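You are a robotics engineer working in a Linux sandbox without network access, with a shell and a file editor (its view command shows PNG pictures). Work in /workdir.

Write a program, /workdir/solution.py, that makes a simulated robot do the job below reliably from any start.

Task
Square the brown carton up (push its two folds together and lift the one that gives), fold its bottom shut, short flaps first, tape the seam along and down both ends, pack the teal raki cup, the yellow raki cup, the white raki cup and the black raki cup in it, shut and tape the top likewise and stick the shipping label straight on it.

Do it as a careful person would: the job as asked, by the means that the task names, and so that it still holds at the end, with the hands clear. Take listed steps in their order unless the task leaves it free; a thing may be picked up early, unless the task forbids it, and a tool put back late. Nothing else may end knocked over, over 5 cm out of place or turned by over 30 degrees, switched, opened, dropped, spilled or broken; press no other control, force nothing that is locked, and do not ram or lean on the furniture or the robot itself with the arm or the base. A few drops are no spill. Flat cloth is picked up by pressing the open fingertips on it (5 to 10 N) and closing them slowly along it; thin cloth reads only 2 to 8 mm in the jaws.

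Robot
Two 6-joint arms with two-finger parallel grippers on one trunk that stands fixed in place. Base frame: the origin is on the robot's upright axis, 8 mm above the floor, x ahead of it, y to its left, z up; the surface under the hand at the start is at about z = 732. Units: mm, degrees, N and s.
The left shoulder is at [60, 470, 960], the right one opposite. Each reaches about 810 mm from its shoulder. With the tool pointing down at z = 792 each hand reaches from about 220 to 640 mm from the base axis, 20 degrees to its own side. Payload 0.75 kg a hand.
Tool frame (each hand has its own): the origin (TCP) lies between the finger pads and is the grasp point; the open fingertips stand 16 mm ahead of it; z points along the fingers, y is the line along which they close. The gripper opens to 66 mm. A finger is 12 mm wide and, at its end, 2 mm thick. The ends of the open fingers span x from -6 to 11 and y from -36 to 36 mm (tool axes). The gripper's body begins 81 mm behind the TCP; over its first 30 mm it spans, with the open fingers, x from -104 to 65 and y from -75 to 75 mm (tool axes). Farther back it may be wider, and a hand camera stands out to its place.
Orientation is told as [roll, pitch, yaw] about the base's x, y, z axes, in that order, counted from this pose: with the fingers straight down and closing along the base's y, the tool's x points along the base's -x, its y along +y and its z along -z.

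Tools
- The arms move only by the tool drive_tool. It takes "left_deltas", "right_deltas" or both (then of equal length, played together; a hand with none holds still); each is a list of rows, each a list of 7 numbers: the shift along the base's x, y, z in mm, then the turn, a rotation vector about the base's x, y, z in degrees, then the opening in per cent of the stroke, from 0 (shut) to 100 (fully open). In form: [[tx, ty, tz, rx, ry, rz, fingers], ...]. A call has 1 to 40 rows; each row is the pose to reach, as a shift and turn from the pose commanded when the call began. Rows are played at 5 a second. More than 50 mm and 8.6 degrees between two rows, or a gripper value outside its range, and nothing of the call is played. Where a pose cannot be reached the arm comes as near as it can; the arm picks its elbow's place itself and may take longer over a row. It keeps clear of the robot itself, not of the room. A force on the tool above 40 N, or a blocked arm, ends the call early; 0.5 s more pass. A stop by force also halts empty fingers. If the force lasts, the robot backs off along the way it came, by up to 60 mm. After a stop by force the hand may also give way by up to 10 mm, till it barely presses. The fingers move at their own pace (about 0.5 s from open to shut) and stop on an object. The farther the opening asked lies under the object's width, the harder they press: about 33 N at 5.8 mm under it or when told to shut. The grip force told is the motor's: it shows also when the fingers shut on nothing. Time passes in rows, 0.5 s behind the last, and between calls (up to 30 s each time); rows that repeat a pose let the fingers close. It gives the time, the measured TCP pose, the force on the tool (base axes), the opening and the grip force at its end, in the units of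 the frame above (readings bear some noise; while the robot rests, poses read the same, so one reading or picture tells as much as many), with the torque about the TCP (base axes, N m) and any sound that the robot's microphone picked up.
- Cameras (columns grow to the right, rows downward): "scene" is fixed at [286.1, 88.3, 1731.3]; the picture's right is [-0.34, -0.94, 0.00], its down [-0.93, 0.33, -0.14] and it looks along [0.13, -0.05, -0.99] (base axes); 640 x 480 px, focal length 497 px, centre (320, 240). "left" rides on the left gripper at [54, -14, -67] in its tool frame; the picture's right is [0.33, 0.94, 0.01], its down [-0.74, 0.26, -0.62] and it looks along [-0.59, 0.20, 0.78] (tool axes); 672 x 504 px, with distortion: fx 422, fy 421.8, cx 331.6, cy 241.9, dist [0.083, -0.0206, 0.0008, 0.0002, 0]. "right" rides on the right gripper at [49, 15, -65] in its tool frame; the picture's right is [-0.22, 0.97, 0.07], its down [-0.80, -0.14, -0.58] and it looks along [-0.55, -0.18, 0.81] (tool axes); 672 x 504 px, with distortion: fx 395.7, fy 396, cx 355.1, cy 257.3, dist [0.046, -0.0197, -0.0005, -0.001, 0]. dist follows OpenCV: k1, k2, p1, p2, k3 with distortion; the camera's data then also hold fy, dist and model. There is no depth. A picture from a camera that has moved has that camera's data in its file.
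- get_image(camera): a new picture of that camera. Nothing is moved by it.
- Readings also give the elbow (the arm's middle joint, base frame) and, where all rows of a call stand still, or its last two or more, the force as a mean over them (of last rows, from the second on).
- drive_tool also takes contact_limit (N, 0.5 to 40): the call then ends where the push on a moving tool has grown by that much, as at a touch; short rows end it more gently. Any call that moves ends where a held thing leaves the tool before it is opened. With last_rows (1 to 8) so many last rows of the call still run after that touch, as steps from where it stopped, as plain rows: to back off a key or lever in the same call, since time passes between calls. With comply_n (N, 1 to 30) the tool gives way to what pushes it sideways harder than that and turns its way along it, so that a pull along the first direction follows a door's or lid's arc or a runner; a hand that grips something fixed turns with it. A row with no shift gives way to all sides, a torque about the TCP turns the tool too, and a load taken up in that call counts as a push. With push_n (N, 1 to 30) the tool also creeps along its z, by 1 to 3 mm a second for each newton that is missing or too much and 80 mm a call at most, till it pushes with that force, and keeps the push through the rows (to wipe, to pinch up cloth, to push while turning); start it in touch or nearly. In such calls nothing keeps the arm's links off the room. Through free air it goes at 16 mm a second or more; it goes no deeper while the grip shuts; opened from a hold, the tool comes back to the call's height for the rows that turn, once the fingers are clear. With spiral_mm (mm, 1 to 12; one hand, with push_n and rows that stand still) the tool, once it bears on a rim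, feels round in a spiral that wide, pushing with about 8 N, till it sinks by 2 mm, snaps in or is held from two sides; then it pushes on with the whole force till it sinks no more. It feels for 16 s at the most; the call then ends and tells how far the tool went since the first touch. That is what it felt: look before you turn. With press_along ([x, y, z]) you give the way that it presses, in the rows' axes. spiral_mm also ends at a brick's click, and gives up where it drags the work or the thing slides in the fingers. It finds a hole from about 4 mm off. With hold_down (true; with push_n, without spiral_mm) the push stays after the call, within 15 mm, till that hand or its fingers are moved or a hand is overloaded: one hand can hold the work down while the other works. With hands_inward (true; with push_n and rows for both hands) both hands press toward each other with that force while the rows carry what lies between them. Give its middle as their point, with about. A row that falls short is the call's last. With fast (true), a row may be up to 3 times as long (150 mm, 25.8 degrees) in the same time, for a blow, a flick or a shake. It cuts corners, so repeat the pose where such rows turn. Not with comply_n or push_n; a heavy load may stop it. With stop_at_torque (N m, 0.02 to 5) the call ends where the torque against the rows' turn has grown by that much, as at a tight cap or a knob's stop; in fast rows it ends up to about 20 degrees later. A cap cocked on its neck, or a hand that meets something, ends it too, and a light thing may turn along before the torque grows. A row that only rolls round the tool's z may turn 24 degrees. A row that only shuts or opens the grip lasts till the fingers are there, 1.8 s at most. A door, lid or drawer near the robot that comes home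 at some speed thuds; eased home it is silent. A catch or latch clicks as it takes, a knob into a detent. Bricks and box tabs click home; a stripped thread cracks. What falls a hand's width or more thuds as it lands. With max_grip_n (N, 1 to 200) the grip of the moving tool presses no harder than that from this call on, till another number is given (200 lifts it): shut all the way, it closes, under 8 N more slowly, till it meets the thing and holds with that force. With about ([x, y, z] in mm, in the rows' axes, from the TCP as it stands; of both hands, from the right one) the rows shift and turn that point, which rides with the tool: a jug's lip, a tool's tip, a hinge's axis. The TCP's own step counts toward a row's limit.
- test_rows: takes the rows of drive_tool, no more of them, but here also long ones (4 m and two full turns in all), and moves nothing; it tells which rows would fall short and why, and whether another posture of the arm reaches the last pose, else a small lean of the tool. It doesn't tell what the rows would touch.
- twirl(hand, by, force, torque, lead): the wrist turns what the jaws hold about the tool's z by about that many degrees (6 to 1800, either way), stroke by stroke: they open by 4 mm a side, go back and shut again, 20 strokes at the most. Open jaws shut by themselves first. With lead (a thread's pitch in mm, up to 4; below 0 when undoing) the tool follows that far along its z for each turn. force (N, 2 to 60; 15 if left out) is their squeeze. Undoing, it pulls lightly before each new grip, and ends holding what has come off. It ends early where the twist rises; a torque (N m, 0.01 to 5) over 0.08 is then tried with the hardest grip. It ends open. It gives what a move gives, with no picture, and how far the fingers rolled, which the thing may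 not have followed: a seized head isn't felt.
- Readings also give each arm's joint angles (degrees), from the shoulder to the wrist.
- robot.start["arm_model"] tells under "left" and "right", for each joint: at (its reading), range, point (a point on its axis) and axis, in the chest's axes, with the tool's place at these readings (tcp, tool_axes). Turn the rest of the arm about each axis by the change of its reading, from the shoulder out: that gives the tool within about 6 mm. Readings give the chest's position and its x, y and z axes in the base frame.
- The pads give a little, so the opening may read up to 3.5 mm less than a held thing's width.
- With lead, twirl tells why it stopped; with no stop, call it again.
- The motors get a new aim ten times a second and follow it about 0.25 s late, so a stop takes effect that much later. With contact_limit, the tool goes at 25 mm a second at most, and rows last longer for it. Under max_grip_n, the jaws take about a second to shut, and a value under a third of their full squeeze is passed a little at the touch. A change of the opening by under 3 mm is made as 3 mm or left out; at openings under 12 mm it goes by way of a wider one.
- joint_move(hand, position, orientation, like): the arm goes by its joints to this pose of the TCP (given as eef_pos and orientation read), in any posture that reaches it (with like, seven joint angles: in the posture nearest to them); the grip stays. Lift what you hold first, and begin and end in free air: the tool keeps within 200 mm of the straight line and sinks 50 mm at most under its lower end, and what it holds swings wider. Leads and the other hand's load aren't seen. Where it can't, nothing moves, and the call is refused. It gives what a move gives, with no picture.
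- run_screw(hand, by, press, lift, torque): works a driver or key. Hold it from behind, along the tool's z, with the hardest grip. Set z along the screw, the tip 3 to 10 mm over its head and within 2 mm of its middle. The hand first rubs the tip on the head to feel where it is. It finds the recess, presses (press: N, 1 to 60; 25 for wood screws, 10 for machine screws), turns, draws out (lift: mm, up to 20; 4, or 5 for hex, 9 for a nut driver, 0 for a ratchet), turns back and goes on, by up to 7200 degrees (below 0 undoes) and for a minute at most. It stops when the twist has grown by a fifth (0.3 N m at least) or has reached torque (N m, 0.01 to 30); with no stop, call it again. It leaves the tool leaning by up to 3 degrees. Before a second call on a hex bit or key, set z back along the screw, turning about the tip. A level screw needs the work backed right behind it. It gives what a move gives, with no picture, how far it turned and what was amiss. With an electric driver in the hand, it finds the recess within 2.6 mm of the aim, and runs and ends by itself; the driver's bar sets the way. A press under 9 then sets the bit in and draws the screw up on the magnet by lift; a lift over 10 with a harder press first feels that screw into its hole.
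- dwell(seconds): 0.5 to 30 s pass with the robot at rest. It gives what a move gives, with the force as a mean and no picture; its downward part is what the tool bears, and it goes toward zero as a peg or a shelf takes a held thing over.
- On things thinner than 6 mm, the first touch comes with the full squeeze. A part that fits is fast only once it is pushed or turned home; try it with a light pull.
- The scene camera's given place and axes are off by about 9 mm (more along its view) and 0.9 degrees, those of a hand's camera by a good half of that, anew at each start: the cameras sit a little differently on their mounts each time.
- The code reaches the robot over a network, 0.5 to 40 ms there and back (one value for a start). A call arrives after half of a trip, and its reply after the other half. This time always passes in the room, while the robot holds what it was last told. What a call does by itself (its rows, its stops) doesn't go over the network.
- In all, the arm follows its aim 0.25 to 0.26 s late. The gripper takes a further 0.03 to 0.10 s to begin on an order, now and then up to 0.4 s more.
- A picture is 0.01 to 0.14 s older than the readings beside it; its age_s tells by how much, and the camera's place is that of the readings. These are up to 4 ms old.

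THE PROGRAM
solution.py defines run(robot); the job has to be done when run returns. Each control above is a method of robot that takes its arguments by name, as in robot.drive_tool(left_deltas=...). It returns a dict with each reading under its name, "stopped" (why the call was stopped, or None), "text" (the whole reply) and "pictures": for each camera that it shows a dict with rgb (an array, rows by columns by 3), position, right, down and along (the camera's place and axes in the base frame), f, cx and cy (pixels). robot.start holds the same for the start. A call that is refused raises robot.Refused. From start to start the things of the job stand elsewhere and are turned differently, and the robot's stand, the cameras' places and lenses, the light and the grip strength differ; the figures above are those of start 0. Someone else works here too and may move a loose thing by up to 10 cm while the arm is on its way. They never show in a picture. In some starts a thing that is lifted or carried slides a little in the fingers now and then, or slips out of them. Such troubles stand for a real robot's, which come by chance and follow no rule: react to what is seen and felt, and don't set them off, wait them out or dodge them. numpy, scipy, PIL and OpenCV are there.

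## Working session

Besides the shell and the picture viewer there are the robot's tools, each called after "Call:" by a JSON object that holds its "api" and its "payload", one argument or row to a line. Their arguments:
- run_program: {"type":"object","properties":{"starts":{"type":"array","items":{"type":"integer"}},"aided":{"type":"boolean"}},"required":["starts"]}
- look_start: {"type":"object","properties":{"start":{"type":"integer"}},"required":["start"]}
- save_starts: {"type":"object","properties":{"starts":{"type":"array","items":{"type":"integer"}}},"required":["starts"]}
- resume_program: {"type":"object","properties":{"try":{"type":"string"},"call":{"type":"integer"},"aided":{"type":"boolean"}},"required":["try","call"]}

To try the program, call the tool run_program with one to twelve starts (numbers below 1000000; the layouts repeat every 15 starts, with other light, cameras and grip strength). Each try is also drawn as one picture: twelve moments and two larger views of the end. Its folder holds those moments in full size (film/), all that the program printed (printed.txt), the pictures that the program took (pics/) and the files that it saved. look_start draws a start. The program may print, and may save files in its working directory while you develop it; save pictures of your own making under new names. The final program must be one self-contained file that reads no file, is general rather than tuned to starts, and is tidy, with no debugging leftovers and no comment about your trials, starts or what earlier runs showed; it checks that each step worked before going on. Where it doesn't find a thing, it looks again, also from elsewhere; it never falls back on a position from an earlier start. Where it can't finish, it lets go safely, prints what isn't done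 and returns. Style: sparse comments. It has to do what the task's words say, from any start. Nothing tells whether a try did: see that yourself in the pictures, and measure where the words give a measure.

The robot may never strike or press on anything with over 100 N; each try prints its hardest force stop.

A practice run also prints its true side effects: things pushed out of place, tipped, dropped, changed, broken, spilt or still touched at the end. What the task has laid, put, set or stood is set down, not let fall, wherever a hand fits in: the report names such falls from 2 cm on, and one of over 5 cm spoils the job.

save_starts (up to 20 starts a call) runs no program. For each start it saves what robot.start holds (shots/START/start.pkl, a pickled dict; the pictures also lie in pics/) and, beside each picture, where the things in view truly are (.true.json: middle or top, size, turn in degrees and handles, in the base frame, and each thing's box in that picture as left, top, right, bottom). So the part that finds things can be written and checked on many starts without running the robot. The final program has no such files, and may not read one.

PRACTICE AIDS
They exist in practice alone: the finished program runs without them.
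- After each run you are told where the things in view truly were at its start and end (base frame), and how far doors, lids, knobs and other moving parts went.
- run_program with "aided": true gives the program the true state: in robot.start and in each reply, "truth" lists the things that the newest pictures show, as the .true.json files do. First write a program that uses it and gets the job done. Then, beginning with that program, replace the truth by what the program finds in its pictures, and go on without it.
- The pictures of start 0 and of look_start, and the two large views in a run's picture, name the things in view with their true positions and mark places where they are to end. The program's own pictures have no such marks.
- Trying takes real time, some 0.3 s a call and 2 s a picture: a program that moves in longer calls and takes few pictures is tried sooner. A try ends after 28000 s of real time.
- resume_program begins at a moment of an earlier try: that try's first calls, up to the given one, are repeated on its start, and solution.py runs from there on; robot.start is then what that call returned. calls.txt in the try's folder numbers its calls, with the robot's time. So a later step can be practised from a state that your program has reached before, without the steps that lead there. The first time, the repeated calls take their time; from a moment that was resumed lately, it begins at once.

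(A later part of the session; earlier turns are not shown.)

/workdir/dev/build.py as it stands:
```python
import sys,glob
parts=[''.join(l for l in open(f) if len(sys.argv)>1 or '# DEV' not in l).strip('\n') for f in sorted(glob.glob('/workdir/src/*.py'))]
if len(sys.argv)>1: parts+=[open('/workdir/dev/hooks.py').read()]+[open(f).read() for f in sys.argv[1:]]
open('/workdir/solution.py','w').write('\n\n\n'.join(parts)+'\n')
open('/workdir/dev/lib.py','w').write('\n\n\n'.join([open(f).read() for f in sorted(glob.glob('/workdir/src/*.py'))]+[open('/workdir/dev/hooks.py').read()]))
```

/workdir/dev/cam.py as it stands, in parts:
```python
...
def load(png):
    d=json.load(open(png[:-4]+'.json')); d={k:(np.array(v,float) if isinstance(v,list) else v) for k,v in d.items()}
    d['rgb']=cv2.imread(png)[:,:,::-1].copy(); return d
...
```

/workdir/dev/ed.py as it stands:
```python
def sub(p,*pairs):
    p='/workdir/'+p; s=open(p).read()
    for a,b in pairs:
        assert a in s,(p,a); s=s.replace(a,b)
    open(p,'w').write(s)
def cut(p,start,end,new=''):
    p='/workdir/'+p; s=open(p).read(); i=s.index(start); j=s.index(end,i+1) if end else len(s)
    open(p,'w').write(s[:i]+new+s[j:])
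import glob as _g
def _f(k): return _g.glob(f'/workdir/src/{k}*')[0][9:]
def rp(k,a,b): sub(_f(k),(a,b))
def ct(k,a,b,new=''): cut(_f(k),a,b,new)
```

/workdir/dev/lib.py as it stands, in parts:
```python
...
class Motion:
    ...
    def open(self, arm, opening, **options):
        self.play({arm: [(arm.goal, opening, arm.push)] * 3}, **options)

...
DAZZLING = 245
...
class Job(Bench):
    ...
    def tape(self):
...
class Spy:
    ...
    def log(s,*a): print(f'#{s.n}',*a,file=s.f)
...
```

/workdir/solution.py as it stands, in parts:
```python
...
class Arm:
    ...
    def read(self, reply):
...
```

```bash
cd /workdir && cat src/30_camera.py src/70_bench.py
```

```text
# ----------------------------------------------------------------- cameras

DAZZLING = 245
FINGER = np.linspace([[-6, -1, 17.5], [9, -1, 17.5], [9, 3.5, 17.5], [-6, 3.5, 17.5]],
                     [[-33, -1, -55], [36, -1, -55], [36, 33, -55], [-33, 33, -55]], 8).reshape(-1, 3)


class View:
    """A hand camera's picture with its lens and its pose (x right, y down, z along)."""

    def __init__(self, picture, arm, other):
        self.rgb = picture["rgb"]
        self.focal = vec(picture["f"], picture.get("fy", picture["f"]))
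        self.centre = vec(picture["cx"], picture["cy"])
        self.lens = np.array(picture.get("dist", np.zeros(5)), float)
        self.arm, self.q, self.width = arm, arm.q, arm.width
        self.mount = inv(arm.links(arm.q)[3]) @ camera_place(picture)
        self.balls = [*zip(*other.shape(other.q, other.width)), *zip(at(arm.pose, arm.held_shape[:, :3]), arm.held_shape[:, 3])]
        self.develop()

    def develop(self):
        """Works out the pose, the colours relative to white and where the robot is not in the way."""
        self.pose = self.arm.camera(self.q, self.mount)
        self.tones = np.float32(self.rgb / self.arm.white)
        self.clear = np.ones(self.rgb.shape[:2], np.uint8)
        for side in (1, -1):
            self.mask(at(self.arm.fk(self.q), (FINGER + Y * self.width / 2) * [1, side, 1]))
        for middle, radius in self.balls:
            local = at(inv(self.pose), middle)
            if local[2] > 1.5 * radius:
                self.mask(at(self.pose @ frame(local, local, X), ring(0, 0, 0, 1.2 * radius)))

    def mask(self, points):
        cv2.fillConvexPoly(self.clear, cv2.convexHull(np.int32(self.project(points))), 0)

    def unmask(self):
        self.balls = []
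        self.develop()

    def pixels(self, local):
        depth = np.maximum(local[..., 2], 1e-3)
        x, y = np.clip(local[..., 0] / depth, -9, 9), np.clip(local[..., 1] / depth, -9, 9)
        k1, k2, p1, p2, _ = self.lens
        r2 = np.minimum(x * x + y * y, 2)
        k = 1 + k1 * r2 + k2 * r2 * r2
        bent = np.stack([x * k + 2 * p1 * x * y + p2 * (r2 + 2 * x * x),
                         y * k + 2 * p2 * x * y + p1 * (r2 + 2 * y * y)], -1)
        return bent * self.focal + self.centre

    def project(self, points):
        return self.pixels(at(inv(self.pose), points))

    def bearings(self, pixels):
        K = np.array([[self.focal[0], 0, self.centre[0]], [0, self.focal[1], self.centre[1]], [0, 0, 1]])
        flat = cv2.undistortPoints(np.array(pixels, float).reshape(-1, 1, 2), K, self.lens).reshape(-1, 2)
        return unit(np.c_[flat, np.ones(len(flat))])

    def sample(self, points, image):
        """An image's values at a grid of points in the room."""
        where = self.project(points).astype(np.float32)
        return cv2.remap(image, where[..., 0], where[..., 1], cv2.INTER_LINEAR)
# -------------------------------------------------------- what stands where

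CUPS = ("teal", "yellow", "white", "black")
MAP_CELL = 4
MAP = level(0, half=(270, 680), cell=MAP_CELL)
# A point of the table and where to look at it from.
TABLE_LOOKS = {
    "left": [(450, 560, -60, -30, 310), (450, 390, -60, 40, 300), (440, 200, -80, 130, 300), (440, 60, 60, 160, 260)],
    "right": [(400, -420, -40, -20, 310), (440, -270, -60, -80, 300), (330, -120, 0, -120, 290),
              (520, -120, -130, -140, 280), (440, 100, -40, -170, 290)]}


class Bench(Motion):
    """Knows where the things on the table are, and keeps that up by looking."""

    def __init__(self, robot):
        super().__init__(robot)
        self.table, self.front = 742.0, 230.0
        self.carton = self.bare = self.gun_home = self.label = None
        self.things, self.berths, self.guesses, self.views, self.lost = {}, {}, [], [], []

    def put(self, name, pose):
        self.things[name] = pose
        self.room[name] = [box(pose, *b) for b in {"gun": GUN_BOXES, "label": FEEDER_BOXES}.get(name, CUP_BOXES)]

    def put_carton(self, carton, *others):
        """Notes how the carton should be now, and how else it may be."""
        self.carton, self.guesses, self.room["carton"] = carton, [carton, *others], carton.panels()

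    def put_table(self, top, leaflet, half_width):
        self.room["table"] = [box(np.eye(4), [100, -1900, 600], [1200, 1900, top])]
        self.room["leaflet"] = [box(leaflet @ turn(1, -LEAFLET_SLOPE), [0, -half_width, -200], [400, half_width, 0])]

    def rest(self, *arms):
        for arm in arms or self.arms:
            self.go(arm, REST, STROKE)

    def scan(self, arms):
        views = []
        for arm in arms:
            views += [self.look(arm, vec(x, y, self.table), vec(*eye)) for x, y, *eye in TABLE_LOOKS[arm.name]]
            self.rest(arm)
        return views

    def survey(self):
        self.put_table(845, shift(530, 290, 700), 620)
        for arm in self.arms:
            self.anchor(arm)
        self.rest()
        views, slanted = self.scan(self.arms), []
        for arm in self.arms:
            for q in SURVEY[arm.name]:
                self.go(arm, vec(*q))
                slanted.append(self.picture(arm))
            self.rest(arm)
        leaflet = find_leaflet(calibrate(self.arms, views + slanted))
        self.put_table(self.table, leaflet, 300)
        base, fit = find_flat_carton(views, self.backdrop(), self.table, 6)
        if fit < 0.85:
            raise Failed("the flat carton is not to be seen")
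        self.table = base[2, 3] + 1
        self.put_table(self.table, leaflet, 300)
        self.put_carton(Carton.lying(shift(Z) @ base, FLAT))
        for name in ("gun", "label") + CUPS:
            if not self.spot(name, views + slanted, level(self.table)):
                self.seek(name)
        self.gun_home = self.things["gun"]
        points = MAP + self.table * Z
        known = gap_to(self.obstacles(("table", "leaflet", "trunk", "label")), points + 5 * Z) < 25
        self.bare = ndimage.binary_closing(bare_table(views + slanted, points) | known, iterations=4)
        self.front = np.percentile(MAP[self.bare.argmax(0), 0, 0][np.abs(MAP[0, :, 1]) < 350], 90) + 5

    def backdrop(self):
        """What may show brown without being the carton: the leaflet and the floor before the table."""
        return self.room["leaflet"] + [box(np.eye(4), [-900, -2000, 700], [self.front, 2000, self.table])]

    def find(self, name, views, points):
        """The thing's pose at one of the points of the table, and how well the views show it."""
        if name == "gun":
            return find_gun(views, points)
        if name == "label":
            return find_label(views, points + LABEL_LIES * Z)
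        return find_cup(views, points, name, self.obstacles(("table", "trunk", "carton") + CUPS))

    def spot(self, name, views, points, within=np.inf):
        """Notes the thing's place if the views show it, no farther than within from where it was."""
        pose, fit = self.find(name, views, points)
        self.robot.log('spot', name, len(views), fmt(pose), round(fit, 2), off(self, name, pose))  # DEV
        least = 0.3 if name in CUPS and len(views) > 1 else 0.2
        found = fit > least and distance(self.things.get(name, pose), pose) < within
        if found:
            self.put(name, pose)
        return found

    def around(self, name):
        return level(self.table, origin(self.things[name])[:2], (300, 300) if name == "gun" else (170, 170))

    def nearest_arm(self, point):
        return min(self.arms, key=lambda arm: norm(point - arm.shoulder) + 150 * (arm is self.left))

    def spot_fallen(self, name, views):
        """Likewise for a cup that is not upright, by its brown sleeve where the table was bare."""
        if name not in CUPS or self.bare is None:
            return False
        known = [(pose, half + 8) for pose, half in self.obstacles(("table", "trunk", "label", name))]
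        points = MAP + (self.table + 30) * Z
        likely = self.bare / (1 + norm(points - origin(self.things[name])) / 400)
        point, brown = brown_spot(views, known + self.backdrop(), points, likely)
        self.robot.log('brown', point, round(brown, 2))  # DEV
        if brown < 0.1:
            return False
        arm = self.nearest_arm(point)
        views = [self.look(arm, point, vec(x, y * arm.sign, z)) for x, y, z in ((-120, 0, 170), (20, -120, 170), (20, 70, 200))]
        pose, fit = find_fallen_cup(views, level(self.table, point[:2], (18, 18), 3).reshape(-1, 3))
        self.robot.log('fallen', at(pose, [0, 0, 25]), pose[:3, 2], round(fit, 2), cuplog(self, name))  # DEV
        if fit > 0.3:
            self.put(name, pose)
        return fit > 0.3

    def spot_packed(self, name):
        """Notes where the cup is in the open carton, if a look into it shows it."""
        pose, floor = self.carton.pose, self.table + 2 * CARD
        self.rest(self.left)
        views = [self.look(self.right, at(pose, [u, 0, -20]), along(pose, [30 - u, w, 280]))
                 for u, w in ((-40, -30), (40, 0), (0, 30))]
        cup, fit = find_cup(views, level(floor, origin(pose)[:2], (130, 130)), name, [])
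        if fit < 0.4:
            points = grid(np.arange(-70, 71, 4), np.arange(-44, 45, 4), [floor - pose[2, 3]]).reshape(-1, 3)
            cup, fit = find_fallen_cup(views, at(pose, points[self.elbow_room(points) > 44]))
        self.robot.log('inside', at(cup, [0, 0, 25]), cup[:3, 2], round(fit, 2), cuplog(self, name))  # DEV
        berth = at(inv(pose) @ cup, CUP_HEIGHT / 2 * Z)
        if fit >= 0.4 and (np.abs(berth[:2]) < [LENGTH / 2, WIDTH / 2]).all():
            self.berths[name] = berth
        return name in self.berths

    def elbow_room(self, points):
        """How far points in the carton are from the middle of the nearest cup in it."""
        return np.min([norm(points[..., :2] - berth[:2]) for berth in (200 * X, *self.berths.values())], 0)

    def seek(self, name):
        """Looks for a thing from above its last place, then all over the table."""
        if name in self.things:
            middle = at(self.things[name], GUN_MIDDLE if name == "gun" else 20 * Z)
            arm = self.nearest_arm(middle)
            views = [self.look(arm, middle, vec(x, -80 * arm.sign, 270)) for x in (-100, 20)]
            if self.spot(name, views, self.around(name)) or self.spot_fallen(name, views):
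                return
        self.rest()
        views = self.scan(self.arms)
        if not (self.spot(name, views, level(self.table)) or self.spot_fallen(name, views)):
            raise Failed(f"the {name} is not to be seen")

    def approach(self, name, arm, holds, opening, rolls=(0,)):
        """Brings the hand before a thing, ready for one of the holds {key: poses in the thing's frame}."""
        def come():
            return self.reach(arm, {k: self.things[name] @ poses for k, poses in holds.items()}, opening, (name,), rolls)

        for _ in range(4):
            thing, key = self.things[name], come()
            if self.spot(name, [self.picture(arm)], self.around(name), 12):
                return key
            self.seek(name)
            if distance(thing, self.things[name]) < 12:
                return come()
        raise Failed(f"the {name} does not stay in its place")

    def see_carton(self):
        """Finds the carton anew, near one of the guesses."""
        carton = self.carton
        for wander in (90, 240):
            middle = origin(carton.pose)
            views = [self.look(arm, middle, vec(x, -y * arm.sign, z)) for arm in self.arms if not arm.held
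                     for x, y, z in ((-90, 150, 390), (0, 330, 280))]
            if self.label is not None and not self.spot_label(views, wander):
                continue
            carton, fit = fit_carton(views, self.backdrop(), self.guesses, (15, 15, 0, 6, 5))
            if fit < 0.925:
                other, better = fit_carton(views, self.backdrop(), self.guesses, (15, 15, 0, 6, 5), wander)
                carton, fit = (other, better) if better > fit + 0.02 else (carton, fit)
            self.robot.log('carton', fmt(carton.pose), round(carton.shear), carton.folds.round(), round(fit, 2), coff(self, carton))  # DEV
            if fit > 0.85:
                self.views = views
                return self.put_carton(carton)
        raise Failed("the carton does not look as it should")

    def spot_label(self, views, wander):
        """Notes where the label is on the carton, and masks it in the views, as it would not pass for card."""
        label, fit = find_label(views, level(self.label[2, 3], origin(self.label)[:2], (wander + 100,) * 2))
        r, _, b = colour_at(views, at(label, LABEL_MARGIN))
        found = fit > 0.3 and r < 1.27 * b
        self.robot.log('label fit', round(fit, 2), round(r / b, 2))  # DEV
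        if found:
            self.label = label
            for view in views:
                view.mask(at(label, 1.1 * LABEL_OUTLINE[0]))
        return found

    def close_in(self, plan, arms):
        """Brings the hands before the carton as plan does, and sees that it is still there."""
        for _ in range(3):
            carton = self.carton
            chosen = plan(carton)
            fit = agreement([self.picture(arm) for arm in arms], self.backdrop(), carton)
            self.robot.log('close in', round(fit, 2))  # DEV
            if fit > 0.8:
                return chosen
            for arm in arms:
                if arm.held:
                    self.go(arm, REST)
            self.see_carton()
            if distance(carton.pose, self.carton.pose) < 8:
                return plan(self.carton)
        raise Failed("the carton does not stay in its place")

    def spare(self, points, busy, ignore):
        """How far points of the table are from its edge, from things on it and from the busy boxes."""
        cells = (points[..., :2] - MAP[0, 0, :2]) / MAP_CELL
        bare = ndimage.map_coordinates(ndimage.distance_transform_edt(self.bare), np.moveaxis(cells, -1, 0), order=1)
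        return np.minimum(MAP_CELL * bare, gap_to(self.obstacles(("table", "trunk") + ignore) + list(busy), points))
```

```bash
cd /workdir && python - <<'E'
import pickle, numpy as np, collections
rows=pickle.load(open('dev/ck/tapeprof0.pkl','rb'))+pickle.load(open('dev/ck/tapeprof1.pkl','rb'))
last={}
for r in rows:
    if r[2]=='after': last[r[0]]=max(last.get(r[0],0),r[1])
def feat(r):
    run,c,kind,f,s,white,p,cl=r
    y=np.arange(-50,51); ok=cl>0
    t=p[(abs(y)<=14)&ok]; k=p[(abs(y)>=34)&ok]
    if not len(t) or not len(k): return None
    t=np.median(t,0)+.01; k=np.median(k,0)+.01; q=t/k
    return q[0]**1.5/q[1], np.abs(np.log(q)).max(), max(t[0],k[0])*white[0]>245
B=[(r[0],r[1],r[3],r[4],*feat(r)) for r in rows if r[2]=='before' and r[3]<2 and feat(r)]
T=[(r[0],r[1],r[3],r[4],*feat(r)) for r in rows if r[2]=='after' and (r[1]==last[r[0]] or '119' in r[0] and r[1]>700) and feat(r)]
for name,R in (('bare',B),('taped',T)):
    a=np.array([x[4:] for x in R],float)
    print(name,len(a),'dazzled',int(a[:,2].sum()))
    for dz in (0,1):
        b=a[a[:,2]==dz]
        if len(b): print('  dz',dz,'red',np.percentile(b[:,0],[0,1,5,50,95,99,100]).round(2),'dev',np.percentile(b[:,1],[0,1,5,50,95,99,100]).round(3))
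print([ (x[0],x[1],x[2],int(x[3]),round(float(x[4]),2),round(float(x[5]),3)) for x in T if x[4]<1.12 and not x[6]][:14])
print([ (x[0],x[1],x[2],int(x[3]),round(float(x[4]),2),round(float(x[5]),3)) for x in T if x[4]<1.05 and x[6] and x[5]<.08][:14])
print([ (x[0],x[1],x[2],int(x[3]),round(float(x[4]),2),round(float(x[5]),3)) for x in B if x[6]][:14])
E
```

```text
bare 554 dazzled 6
  dz 0 red [0.96 0.97 0.98 1.   1.02 1.02 1.04] dev [0.001 0.002 0.004 0.025 0.081 0.099 0.128]
  dz 1 red [1. 1. 1. 1. 1. 1. 1.] dev [0.003 0.003 0.003 0.012 0.024 0.024 0.024]
taped 935 dazzled 125
  dz 0 red [0.85 0.98 1.15 1.24 1.32 1.35 1.37] dev [0.007 0.042 0.149 0.708 2.214 2.953 3.449]
  dz 1 red [0.86 0.87 0.89 1.09 1.25 1.3  1.36] dev [0.054 0.06  0.076 0.766 1.094 1.181 1.208]
[('118_start120', 415, 0, -10, 1.01, 0.038), ('118_start120', 415, 0, -20, 1.01, 0.039), ('118_start120', 415, 0, -30, 1.0, 0.012), ('118_start120', 415, 1, 10, 1.0, 0.017), ('118_start120', 415, 1, 20, 0.99, 0.011), ('118_start120', 415, 1, 30, 1.01, 0.055), ('118_start120', 415, 2, -85, 0.99, 0.125), ('118_start120', 415, 2, -68, 1.01, 0.14), ('118_start120', 415, 2, -51, 1.02, 0.187), ('118_start120', 415, 2, -34, 1.02, 0.186), ('118_start120', 415, 2, -17, 1.01, 0.126), ('118_start120', 415, 2, 0, 1.01, 0.103), ('118_start120', 415, 2, 17, 1.0, 0.09), ('118_start120', 415, 2, 34, 0.97, 0.042)]
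[('127_start119', 820, 1, 10, 0.97, 0.075), ('127_start119', 820, 1, 20, 0.94, 0.076), ('127_start119', 1039, 1, 10, 1.02, 0.076), ('127_start119', 1039, 1, 20, 0.97, 0.06), ('127_start119', 1136, 1, 10, 1.02, 0.073), ('127_start119', 1136, 1, 20, 0.98, 0.061), ('127_start119', 1232, 1, 10, 1.04, 0.074), ('127_start119', 1232, 1, 20, 1.0, 0.054)]
[('118_start119', 408, 1, 10, 1.0, 0.018), ('118_start119', 408, 1, 20, 1.0, 0.006), ('118_start119', 408, 1, 30, 1.0, 0.023), ('127_start119', 406, 1, 10, 1.0, 0.003), ('127_start119', 406, 1, 20, 1.0, 0.007), ('127_start119', 406, 1, 30, 1.0, 0.024)]
```

```bash
cd /workdir && python - <<'E'
import sys; sys.path.insert(0,'dev')
from ed import *
rp('50','''            r, g, b = tape / card
            dazzled = max(tape[0], card[0]) * view.arm.white[0] > DAZZLING
''','''            r, g, _ = tape / card
            dazzled = max(tape[0], card[0]) * view.arm.white[0] > DAZZLING
''')
rp('50','''            if r ** 1.5 < 1.05 * g and (not dazzled or 0.7 < b < 1.15):
''','''            if r ** 1.5 < 1.05 * g and np.abs(np.log(tape / card)).max() < (0.04 if dazzled else 0.6):
''')
E
grep -n -A14 "^def taped" src/50_things.py | cut -c1-150; cat exp/x.py | head -20; cat exp/all.py | head
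```

```text
128:def taped(views, carton):
129-    """Whether tape, redder or shinier than card, shows all along the top seam and down both ends."""
130-    seam = seam_of(carton)
131-    faces = [(seam @ shift((LENGTH / 2 + CARD) * end, 0, 0) @ turn(1, 90 * end), end * vec(10, 20, 30)) for end in (-1, 1)]
132-    for face, places in faces + [(seam, range(-85, 86, 17))]:
133-        view = max(views, key=lambda view: unit(origin(view.pose) - origin(face)) @ face[:3, 2])
134-        for s in places:
135-            tape, card = [colour_at([view], at(face, grid(s + np.r_[-3:4], y, [0]).reshape(-1, 3)))
136-                          for y in (np.r_[-14:15], np.r_[-50:-34, 34:50])]
137-            r, g, _ = tape / card
138-            dazzled = max(tape[0], card[0]) * view.arm.white[0] > DAZZLING
139-            STATE.setdefault('red', []).append(round(100 * r ** 1.5 / g) if r > 0 else 0)  # DEV
140-            if r ** 1.5 < 1.05 * g and np.abs(np.log(tape / card)).max() < (0.04 if dazzled else 0.6):
141-                return False
142-    return True
def run(robot):
    spy,m=auto(robot,('118_start118',112))
    def upset():
        ease,swing=Job.gun_ease,Job.swing_gun
        def once(*a): Job.gun_ease=ease; return -5
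        def wrong(m,arm): Job.swing_gun=swing; arm.grip=arm.grip@turn(2,180); swing(m,arm)
        Job.gun_ease,Job.swing_gun=once,wrong
        m.fetch_gun()
    guarded(spy,m,[('upset',upset),('rest',m.rest),('seek',m.seek,'gun'),('fetch',m.fetch_gun),('seek',m.seek,'gun'),('home',m.return_gun),('rest',m.rest)])
def run(robot):
    spy=Spy(robot); whole(spy,Job(spy))
```

```bash
cd /workdir && python dev/build.py exp/all.py && python dev/build.py && cp solution.py finals/v4.py && wc solution.py && grep -c "DEV\|STATE\|robot.log" solution.py; python -c "import ast;ast.parse(open('solution.py').read())" && python -m pyflakes solution.py 2>&1 | head -5; free -g | head -2; df -h /workdir | tail -1
```

```text
  2373  14219 114762 solution.py
0
python3.13: No module named pyflakes
               total        used        free      shared  buff/cache   available
Mem:               3           0           3           0           0           3
/dev/vda        252G   21G   61G  26% /
```

Call:
{"api": "run_program", "payload": {
  "starts": [119,133,134,135,136,137,138,139,140,141,142,143],
  "aided": false
}}

```text
start 119: the program ran to its end; ended at 3129 s after 1485 calls; force stops 0; side effects: none; picture: runs/128_start119/film.png
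truly, at the start (base frame, mm): brown carton middle [455.0, 132.0, 745.0], turned -109.0 degrees; teal raki cup middle [333.0, -139.0, 768.0], turned -117.0 degrees; brown carton inside top [418.0, 145.0, 817.0], turned -109.0 degrees; yellow raki cup middle [431.0, -168.0, 768.0], turned -6.0 degrees; white raki cup middle [345.0, -245.0, 768.0], turned 53.0 degrees; black raki cup middle [589.0, -82.0, 768.0], turned -60.0 degrees; shipping label middle [578.0, -266.0, 818.0], turned -86.0 degrees; brown carton back bottom flap middle [333.0, 26.0, 754.0], turned to 0.0 degrees (shut 90.0, open 0.0); brown carton front bottom flap middle [378.0, 159.0, 745.0], turned to 0.0 degrees (shut 90.0, open 0.0); brown carton left bottom flap middle [390.0, 181.0, 751.0], turned to 0.0 degrees (shut 90.0, open 0.0); brown carton right bottom flap middle [329.0, 1.0, 747.0], turned to -0.0 degrees (shut 90.0, open 0.0); brown carton back wall middle [410.0, 0.0, 754.0], turned to 178.0 degrees (shut 90.0, open 0.0); brown carton left wall middle [463.0, 156.0, 751.0], turned to 2.0 degrees (shut 90.0, open 0.0); brown carton right wall middle [402.0, -24.0, 747.0], turned to 2.0 degrees (shut 90.0, open 0.0); brown carton back top flap middle [487.0, -26.0, 754.0], turned to 0.0 degrees (shut 90.0, open 0.0); brown carton left top flap middle [537.0, 131.0, 751.0], turned to 0.0 degrees (shut 90.0, open 0.0)
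truly, at the end (base frame, mm): brown carton middle [474.0, 30.0, 791.0], turned -132.0 degrees; shipping label middle [440.0, 64.0, 838.0], turned -42.0 degrees; red tape gun middle [437.0, 360.0, 772.0], turned 7.0 degrees; blue t-shirt middle [495.0, -630.0, 770.0], its own corners (two of the hem, then the upper outer ends) [[439.0, -650.0, 749.0], [466.0, -605.0, 745.0], [502.0, -664.0, 744.0], [500.0, -484.0, 750.0]], the middle of its top edge [536.0, -594.0, 745.0], 20% lying open; slate slab middle [488.0, 665.0, 755.0], turned -93.0 degrees
truly, parts that move: brown carton back bottom flap turns from 90 (shut) to 0 (open) degrees: 0 at the start, -7.7 to 90.4 on the way, 90 at the end; brown carton front bottom flap turns from 90 (shut) to 0 (open) degrees: 0 at the start, -0.1 to 90.3 on the way, 90 at the end; brown carton left bottom flap turns from 90 (shut) to 0 (open) degrees: 0 at the start, 0 to 104.8 on the way, 89.7 at the end; brown carton right bottom flap turns from 90 (shut) to 0 (open) degrees: -0 at the start, -0 to 105.4 on the way, 89.7 at the end; brown carton back wall turns from 90 (shut) to 0 (open) degrees: 178 at the start, 45 to 178 on the way, 90.2 at the end; brown carton left wall turns from 90 (shut) to 0 (open) degrees: 2 at the start, 2 to 135 on the way, 89.8 at the end; brown carton right wall turns from 90 (shut) to 0 (open) degrees: 2 at the start, 2 to 135 on the way, 89.8 at the end; brown carton back top flap turns from 90 (shut) to 0 (open) degrees: 0 at the start, -6.6 to 90.3 on the way, 90.2 at the end
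Stopped because the gun is not to be seen. Not done: put the tape gun back, take the hands away

start 133: the program ran to its end; ended at 1956 s after 850 calls; force stops 0; side effects: none; picture: runs/128_start133/film.png
truly, at the start (base frame, mm): brown carton middle [476.0, 282.0, 746.0], turned -79.0 degrees; teal raki cup middle [432.0, -302.0, 770.0], turned 134.0 degrees; brown carton inside top [437.0, 274.0, 818.0], turned -79.0 degrees; yellow raki cup middle [517.0, 2.0, 770.0], turned -104.0 degrees; white raki cup middle [355.0, -33.0, 770.0], turned -45.0 degrees; black raki cup middle [342.0, 139.0, 770.0], turned 177.0 degrees; shipping label middle [603.0, -181.0, 820.0], turned -103.0 degrees; brown carton left bottom flap middle [395.0, 291.0, 752.0], turned to 0.0 degrees (shut 90.0, open 0.0); brown carton front bottom flap middle [396.0, 266.0, 746.0], turned to -0.0 degrees (shut 90.0, open 0.0); brown carton back bottom flap middle [423.0, 129.0, 755.0], turned to 0.0 degrees (shut 90.0, open 0.0); brown carton left wall middle [471.0, 306.0, 752.0], turned to 2.0 degrees (shut 90.0, open 0.0); brown carton right bottom flap middle [432.0, 105.0, 749.0], turned to -0.0 degrees (shut 90.0, open 0.0); brown carton back wall middle [503.0, 145.0, 755.0], turned to 178.0 degrees (shut 90.0, open 0.0); brown carton left top flap middle [547.0, 322.0, 752.0], turned to 0.0 degrees (shut 90.0, open 0.0); brown carton front top flap middle [555.0, 298.0, 746.0], turned to -0.0 degrees (shut 90.0, open 0.0); brown carton back top flap middle [583.0, 160.0, 755.0], turned to 0.0 degrees (shut 90.0, open 0.0)
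truly, at the end (base frame, mm): brown carton middle [482.0, 26.0, 792.0], turned -133.0 degrees; shipping label middle [448.0, 59.0, 839.0], turned -42.0 degrees; red tape gun middle [503.0, 476.0, 773.0], turned 15.0 degrees; blue t-shirt middle [554.0, -578.0, 771.0], its own corners (two of the hem, then the upper outer ends) [[500.0, -602.0, 750.0], [524.0, -555.0, 746.0], [564.0, -612.0, 745.0], [550.0, -432.0, 751.0]], the middle of its top edge [593.0, -539.0, 746.0], 20% lying open; slate slab middle [511.0, 734.0, 758.0], turned -74.0 degrees
truly, parts that move: brown carton left bottom flap turns from 90 (shut) to 0 (open) degrees: 0 at the start, 0 to 104.9 on the way, 89.7 at the end; brown carton front bottom flap turns from 90 (shut) to 0 (open) degrees: -0 at the start, -0 to 90.3 on the way, 90 at the end; brown carton back bottom flap turns from 90 (shut) to 0 (open) degrees: 0 at the start, -12.7 to 90.4 on the way, 90 at the end; brown carton left wall turns from 90 (shut) to 0 (open) degrees: 2 at the start, 2 to 135 on the way, 89.6 at the end; brown carton right bottom flap turns from 90 (shut) to 0 (open) degrees: -0 at the start, -0.1 to 106.2 on the way, 89.7 at the end; brown carton back wall turns from 90 (shut) to 0 (open) degrees: 178 at the start, 45 to 178 on the way, 90.4 at the end; brown carton left top flap turns from 90 (shut) to 0 (open) degrees: 0 at the start, 0 to 103.6 on the way, 90 at the end; brown carton front top flap turns from 90 (shut) to 0 (open) degrees: -0 at the start, -12.4 to 90.4 on the way, 90.3 at the end

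start 134: the program ran to its end; ended at 2011 s after 866 calls; force stops 0; side effects: none; picture: runs/128_start134/film.png
truly, at the start (base frame, mm): brown carton middle [455.0, 132.0, 745.0], turned -109.0 degrees; teal raki cup middle [333.0, -139.0, 768.0], turned -117.0 degrees; brown carton inside top [418.0, 145.0, 817.0], turned -109.0 degrees; yellow raki cup middle [431.0, -168.0, 768.0], turned -6.0 degrees; white raki cup middle [345.0, -245.0, 768.0], turned 53.0 degrees; black raki cup middle [589.0, -82.0, 768.0], turned -60.0 degrees; shipping label middle [578.0, -266.0, 818.0], turned -86.0 degrees; brown carton back bottom flap middle [333.0, 26.0, 754.0], turned to 0.0 degrees (shut 90.0, open 0.0); brown carton back wall middle [410.0, 0.0, 754.0], turned to 178.0 degrees (shut 90.0, open 0.0); brown carton front bottom flap middle [378.0, 159.0, 745.0], turned to 0.0 degrees (shut 90.0, open 0.0); brown carton left bottom flap middle [390.0, 181.0, 751.0], turned to 0.0 degrees (shut 90.0, open 0.0); brown carton right wall middle [402.0, -24.0, 747.0], turned to 2.0 degrees (shut 90.0, open 0.0); brown carton left wall middle [463.0, 156.0, 751.0], turned to 2.0 degrees (shut 90.0, open 0.0); brown carton back top flap middle [487.0, -26.0, 754.0], turned to 0.0 degrees (shut 90.0, open 0.0); brown carton right top flap middle [475.0, -49.0, 747.0], turned to -0.0 degrees (shut 90.0, open 0.0); brown carton front top flap middle [532.0, 106.0, 745.0], turned to 0.0 degrees (shut 90.0, open 0.0)
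truly, at the end (base frame, mm): brown carton middle [478.0, 30.0, 791.0], turned -132.0 degrees; shipping label middle [443.0, 62.0, 838.0], turned -42.0 degrees; red tape gun middle [471.0, 411.0, 772.0], turned -8.0 degrees; blue t-shirt middle [495.0, -630.0, 770.0], its own corners (two of the hem, then the upper outer ends) [[439.0, -650.0, 749.0], [466.0, -605.0, 745.0], [502.0, -664.0, 744.0], [500.0, -484.0, 750.0]], the middle of its top edge [536.0, -594.0, 745.0], 20% lying open; clay leaf middle [496.0, 645.0, 771.0], turned -84.0 degrees; slate slab middle [488.0, 665.0, 755.0], turned -93.0 degrees; loop handle middle [566.0, 621.0, 782.0], turned -3.0 degrees
truly, parts that move: brown carton back bottom flap turns from 90 (shut) to 0 (open) degrees: 0 at the start, -10.9 to 90.4 on the way, 90 at the end; brown carton back wall turns from 90 (shut) to 0 (open) degrees: 178 at the start, 45 to 178 on the way, 90.3 at the end; brown carton front bottom flap turns from 90 (shut) to 0 (open) degrees: 0 at the start, -0.1 to 90.3 on the way, 90 at the end; brown carton left bottom flap turns from 90 (shut) to 0 (open) degrees: 0 at the start, 0 to 104.3 on the way, 89.7 at the end; brown carton right wall turns from 90 (shut) to 0 (open) degrees: 2 at the start, 2 to 135 on the way, 89.7 at the end; brown carton left wall turns from 90 (shut) to 0 (open) degrees: 2 at the start, 2 to 135 on the way, 89.7 at the end; brown carton back top flap turns from 90 (shut) to 0 (open) degrees: 0 at the start, -5.8 to 90.3 on the way, 90.2 at the end; brown carton right top flap turns from 90 (shut) to 0 (open) degrees: -0 at the start, -0.1 to 103.8 on the way, 90 at the end

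start 135: the program ran to its end; ended at 2017 s after 875 calls; force stops 0; side effects: none; picture: runs/128_start135/film.png
truly, at the start (base frame, mm): teal raki cup middle [612.0, 187.0, 757.0], turned 126.0 degrees; brown carton inside top [422.0, 334.0, 805.0], turned -112.0 degrees; yellow raki cup middle [536.0, -60.0, 757.0], turned 58.0 degrees; white raki cup middle [313.0, -170.0, 757.0], turned 67.0 degrees; black raki cup middle [346.0, 64.0, 757.0], turned 167.0 degrees; shipping label middle [425.0, -184.0, 807.0], turned -102.0 degrees; brown carton back bottom flap middle [331.0, 220.0, 742.0], turned to 0.0 degrees (shut 90.0, open 0.0); brown carton back wall middle [406.0, 189.0, 742.0], turned to 178.0 degrees (shut 90.0, open 0.0); brown carton front bottom flap middle [384.0, 349.0, 734.0], turned to 0.0 degrees (shut 90.0, open 0.0); brown carton left bottom flap middle [397.0, 371.0, 740.0], turned to 0.0 degrees (shut 90.0, open 0.0); brown carton left wall middle [469.0, 342.0, 740.0], turned to 2.0 degrees (shut 90.0, open 0.0); brown carton right wall middle [397.0, 166.0, 736.0], turned to 2.0 degrees (shut 90.0, open 0.0); brown carton back top flap middle [482.0, 158.0, 742.0], turned to 0.0 degrees (shut 90.0, open 0.0); brown carton left top flap middle [540.0, 313.0, 740.0], turned to 0.0 degrees (shut 90.0, open 0.0); brown carton front top flap middle [535.0, 288.0, 734.0], turned to 0.0 degrees (shut 90.0, open 0.0); label feeder middle [451.0, -189.0, 769.0], turned -102.0 degrees
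truly, at the end (base frame, mm): brown carton middle [477.0, 32.0, 779.0], turned -131.0 degrees; shipping label middle [443.0, 63.0, 827.0], turned -41.0 degrees; red tape gun middle [481.0, 523.0, 761.0], turned 58.0 degrees; blue t-shirt middle [509.0, -494.0, 758.0], its own corners (two of the hem, then the upper outer ends) [[454.0, -517.0, 737.0], [479.0, -471.0, 734.0], [519.0, -527.0, 733.0], [506.0, -348.0, 739.0]], the middle of its top edge [548.0, -455.0, 734.0], 20% lying open; clay leaf middle [453.0, 741.0, 760.0], turned -45.0 degrees; clay rosette middle [361.0, 789.0, 760.0], turned -67.0 degrees; loop handle middle [491.0, 769.0, 770.0], turned -30.0 degrees; slate slab middle [426.0, 798.0, 744.0], turned -89.0 degrees; clay rosette middle [348.0, 838.0, 760.0], turned -89.0 degrees
truly, parts that move: brown carton back bottom flap turns from 90 (shut) to 0 (open) degrees: 0 at the start, -11.5 to 90.4 on the way, 90 at the end; brown carton back wall turns from 90 (shut) to 0 (open) degrees: 178 at the start, 45 to 178 on the way, 90.2 at the end; brown carton front bottom flap turns from 90 (shut) to 0 (open) degrees: 0 at the start, -1.3 to 90.3 on the way, 90 at the end; brown carton left bottom flap turns from 90 (shut) to 0 (open) degrees: 0 at the start, 0 to 106.9 on the way, 89.7 at the end; brown carton left wall turns from 90 (shut) to 0 (open) degrees: 2 at the start, 2 to 135 on the way, 89.8 at the end; brown carton right wall turns from 90 (shut) to 0 (open) degrees: 2 at the start, 2 to 135 on the way, 89.8 at the end; brown carton back top flap turns from 90 (shut) to 0 (open) degrees: 0 at the start, -5.6 to 90.3 on the way, 90.2 at the end; brown carton left top flap turns from 90 (shut) to 0 (open) degrees: 0 at the start,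 0 to 105.7 on the way, 90 at the end

start 136: the program ran to its end; ended at 1922 s after 824 calls; force stops 0; side effects: none; picture: runs/128_start136/film.png
truly, at the start (base frame, mm): brown carton middle [498.0, 277.0, 736.0], turned -108.0 degrees; teal raki cup middle [432.0, -163.0, 759.0], turned 63.0 degrees; brown carton inside top [460.0, 289.0, 808.0], turned -108.0 degrees; yellow raki cup middle [378.0, 8.0, 759.0], turned -8.0 degrees; white raki cup middle [311.0, -171.0, 759.0], turned 150.0 degrees; black raki cup middle [465.0, -69.0, 759.0], turned 8.0 degrees; shipping label middle [581.0, -146.0, 809.0], turned -113.0 degrees; brown carton left bottom flap middle [432.0, 324.0, 742.0], turned to 0.0 degrees (shut 90.0, open 0.0); brown carton left wall middle [506.0, 301.0, 742.0], turned to 2.0 degrees (shut 90.0, open 0.0); brown carton front bottom flap middle [421.0, 301.0, 736.0], turned to 0.0 degrees (shut 90.0, open 0.0); brown carton left top flap middle [579.0, 277.0, 742.0], turned to 0.0 degrees (shut 90.0, open 0.0); brown carton back bottom flap middle [378.0, 168.0, 745.0], turned to 0.0 degrees (shut 90.0, open 0.0); brown carton back wall middle [456.0, 143.0, 745.0], turned to 178.0 degrees (shut 90.0, open 0.0); brown carton front top flap middle [576.0, 252.0, 736.0], turned to 0.0 degrees (shut 90.0, open 0.0); brown carton right bottom flap middle [374.0, 143.0, 738.0], turned to -0.0 degrees (shut 90.0, open 0.0); brown carton right wall middle [448.0, 119.0, 738.0], turned to 2.0 degrees (shut 90.0, open 0.0)
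truly, at the end (base frame, mm): brown carton middle [473.0, 26.0, 782.0], turned -132.0 degrees; shipping label middle [444.0, 54.0, 829.0], turned -40.0 degrees; red tape gun middle [428.0, 493.0, 763.0], turned 18.0 degrees; clay rosette middle [337.0, 699.0, 764.0], turned -86.0 degrees; clay leaf middle [419.0, 705.0, 763.0], turned -86.0 degrees; loop handle middle [500.0, 710.0, 775.0], turned 4.0 degrees; clay rosette middle [332.0, 781.0, 764.0], turned -86.0 degrees; blue t-shirt middle [566.0, -540.0, 761.0], its own corners (two of the hem, then the upper outer ends) [[512.0, -567.0, 740.0], [535.0, -519.0, 736.0], [577.0, -573.0, 735.0], [555.0, -395.0, 741.0]], the middle of its top edge [603.0, -500.0, 736.0], 20% lying open; slate slab middle [416.0, 746.0, 747.0], turned -86.0 degrees; clay leaf middle [413.0, 787.0, 763.0], turned -86.0 degrees; loop handle middle [495.0, 792.0, 775.0], turned 4.0 degrees
truly, parts that move: brown carton left bottom flap turns from 90 (shut) to 0 (open) degrees: 0 at the start, 0 to 104.8 on the way, 89.7 at the end; brown carton left wall turns from 90 (shut) to 0 (open) degrees: 2 at the start, 2 to 135 on the way, 89.8 at the end; brown carton front bottom flap turns from 90 (shut) to 0 (open) degrees: 0 at the start, 0 to 90.3 on the way, 90 at the end; brown carton left top flap turns from 90 (shut) to 0 (open) degrees: 0 at the start, 0 to 104.1 on the way, 89.9 at the end; brown carton back bottom flap turns from 90 (shut) to 0 (open) degrees: 0 at the start, -12.8 to 90.4 on the way, 90 at the end; brown carton back wall turns from 90 (shut) to 0 (open) degrees: 178 at the start, 45 to 178 on the way, 90.2 at the end; brown carton front top flap turns from 90 (shut) to 0 (open) degrees: 0 at the start, -12.8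 to 90.4 on the way, 90.3 at the end; brown carton right bottom flap turns from 90 (shut) to 0 (open) degrees: -0 at the start, -0 to 104.5 on the way, 89.7 at the end

start 137: the program ran to its end; ended at 1941 s after 848 calls; force stops 0; side effects: none; picture: runs/128_start137/film.png
truly, at the start (base frame, mm): brown carton middle [325.0, 244.0, 735.0], turned -17.0 degrees; teal raki cup middle [293.0, -21.0, 759.0], turned 92.0 degrees; brown carton inside top [313.0, 206.0, 807.0], turned -17.0 degrees; yellow raki cup middle [289.0, 56.0, 759.0], turned -7.0 degrees; white raki cup middle [538.0, -15.0, 759.0], turned -163.0 degrees; black raki cup middle [279.0, -201.0, 759.0], turned -142.0 degrees; shipping label middle [467.0, -158.0, 809.0], turned -69.0 degrees; label feeder middle [491.0, -148.0, 771.0], turned -69.0 degrees; brown carton left wall middle [301.0, 252.0, 742.0], turned to 2.0 degrees (shut 90.0, open 0.0); brown carton left bottom flap middle [278.0, 177.0, 742.0], turned to 0.0 degrees (shut 90.0, open 0.0); brown carton left top flap middle [323.0, 326.0, 742.0], turned to 0.0 degrees (shut 90.0, open 0.0); brown carton front bottom flap middle [301.0, 166.0, 735.0], turned to -0.0 degrees (shut 90.0, open 0.0); brown carton back wall middle [459.0, 204.0, 744.0], turned to 178.0 degrees (shut 90.0, open 0.0); brown carton front top flap middle [348.0, 322.0, 735.0], turned to -0.0 degrees (shut 90.0, open 0.0); brown carton back bottom flap middle [435.0, 126.0, 744.0], turned to 0.0 degrees (shut 90.0, open 0.0); brown carton back top flap middle [482.0, 282.0, 744.0], turned to 0.0 degrees (shut 90.0, open 0.0)
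truly, at the end (base frame, mm): brown carton middle [476.0, 29.0, 781.0], turned -132.0 degrees; shipping label middle [444.0, 61.0, 829.0], turned -41.0 degrees; blue t-shirt middle [401.0, -504.0, 760.0], its own corners (two of the hem, then the upper outer ends) [[345.0, -524.0, 739.0], [373.0, -479.0, 735.0], [408.0, -538.0, 735.0], [408.0, -359.0, 741.0]], the middle of its top edge [443.0, -469.0, 735.0], 20% lying open; red tape gun middle [445.0, 455.0, 763.0], turned -42.0 degrees; clay rosette middle [350.0, 761.0, 762.0], turned -125.0 degrees; clay leaf middle [426.0, 765.0, 763.0], turned -139.0 degrees; slate slab middle [410.0, 790.0, 746.0], turned -93.0 degrees; clay rosette middle [329.0, 834.0, 762.0], turned -93.0 degrees; clay leaf middle [412.0, 829.0, 763.0], turned -93.0 degrees; loop handle middle [489.0, 806.0, 773.0], turned 1.0 degrees
truly, parts that move: brown carton left wall turns from 90 (shut) to 0 (open) degrees: 2 at the start, 2 to 135 on the way, 89.6 at the end; brown carton left bottom flap turns from 90 (shut) to 0 (open) degrees: 0 at the start, 0 to 103.8 on the way, 89.7 at the end; brown carton left top flap turns from 90 (shut) to 0 (open) degrees: 0 at the start, 0 to 103.5 on the way, 89.9 at the end; brown carton front bottom flap turns from 90 (shut) to 0 (open) degrees: -0 at the start, -1.1 to 90.3 on the way, 90 at the end; brown carton back wall turns from 90 (shut) to 0 (open) degrees: 178 at the start, 45 to 178 on the way, 90.4 at the end; brown carton front top flap turns from 90 (shut) to 0 (open) degrees: -0 at the start, -10.5 to 90.4 on the way, 90.3 at the end; brown carton back bottom flap turns from 90 (shut) to 0 (open) degrees: 0 at the start, -9.3 to 90.4 on the way, 90 at the end; brown carton back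 top flap turns from 90 (shut) to 0 (open) degrees: 0 at the start, -1.6 to 90.3 on the way, 90.2 at the end

start 138: the program ran to its end; ended at 1879 s after 819 calls; force stops 0; side effects: none; picture: runs/128_start138/film.png
truly, at the start (base frame, mm): brown carton middle [471.0, 156.0, 741.0], turned -95.0 degrees; teal raki cup middle [430.0, -141.0, 765.0], turned 25.0 degrees; brown carton inside top [432.0, 160.0, 813.0], turned -95.0 degrees; yellow raki cup middle [452.0, -264.0, 765.0], turned 112.0 degrees; white raki cup middle [488.0, -180.0, 765.0], turned 62.0 degrees; black raki cup middle [478.0, -359.0, 765.0], turned 111.0 degrees; shipping label middle [593.0, -312.0, 815.0], turned -50.0 degrees; brown carton back bottom flap middle [377.0, 25.0, 750.0], turned to 0.0 degrees (shut 90.0, open 0.0); brown carton back wall middle [458.0, 17.0, 750.0], turned to 178.0 degrees (shut 90.0, open 0.0); brown carton front bottom flap middle [390.0, 164.0, 741.0], turned to -0.0 degrees (shut 90.0, open 0.0); label feeder middle [613.0, -295.0, 777.0], turned -50.0 degrees; brown carton left bottom flap middle [397.0, 189.0, 748.0], turned to 0.0 degrees (shut 90.0, open 0.0); brown carton right wall middle [456.0, -8.0, 744.0], turned to 2.0 degrees (shut 90.0, open 0.0); brown carton left wall middle [474.0, 181.0, 748.0], turned to 2.0 degrees (shut 90.0, open 0.0); brown carton back top flap middle [539.0, 9.0, 750.0], turned to 0.0 degrees (shut 90.0, open 0.0); brown carton right top flap middle [533.0, -15.0, 744.0], turned to -0.0 degrees (shut 90.0, open 0.0)
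truly, at the end (base frame, mm): brown carton middle [484.0, 23.0, 787.0], turned -132.0 degrees; shipping label middle [452.0, 55.0, 835.0], turned -41.0 degrees; clay rosette middle [317.0, 580.0, 768.0], turned -83.0 degrees; clay leaf middle [399.0, 590.0, 768.0], turned -83.0 degrees; slate slab middle [395.0, 629.0, 752.0], turned -83.0 degrees; loop handle middle [481.0, 600.0, 778.0], turned 7.0 degrees; red tape gun middle [481.0, 381.0, 769.0], turned 5.0 degrees; blue t-shirt middle [614.0, -647.0, 766.0], its own corners (two of the hem, then the upper outer ends) [[562.0, -676.0, 745.0], [582.0, -627.0, 741.0], [627.0, -679.0, 741.0], [595.0, -502.0, 747.0]], the middle of its top edge [649.0, -605.0, 741.0], 20% lying open
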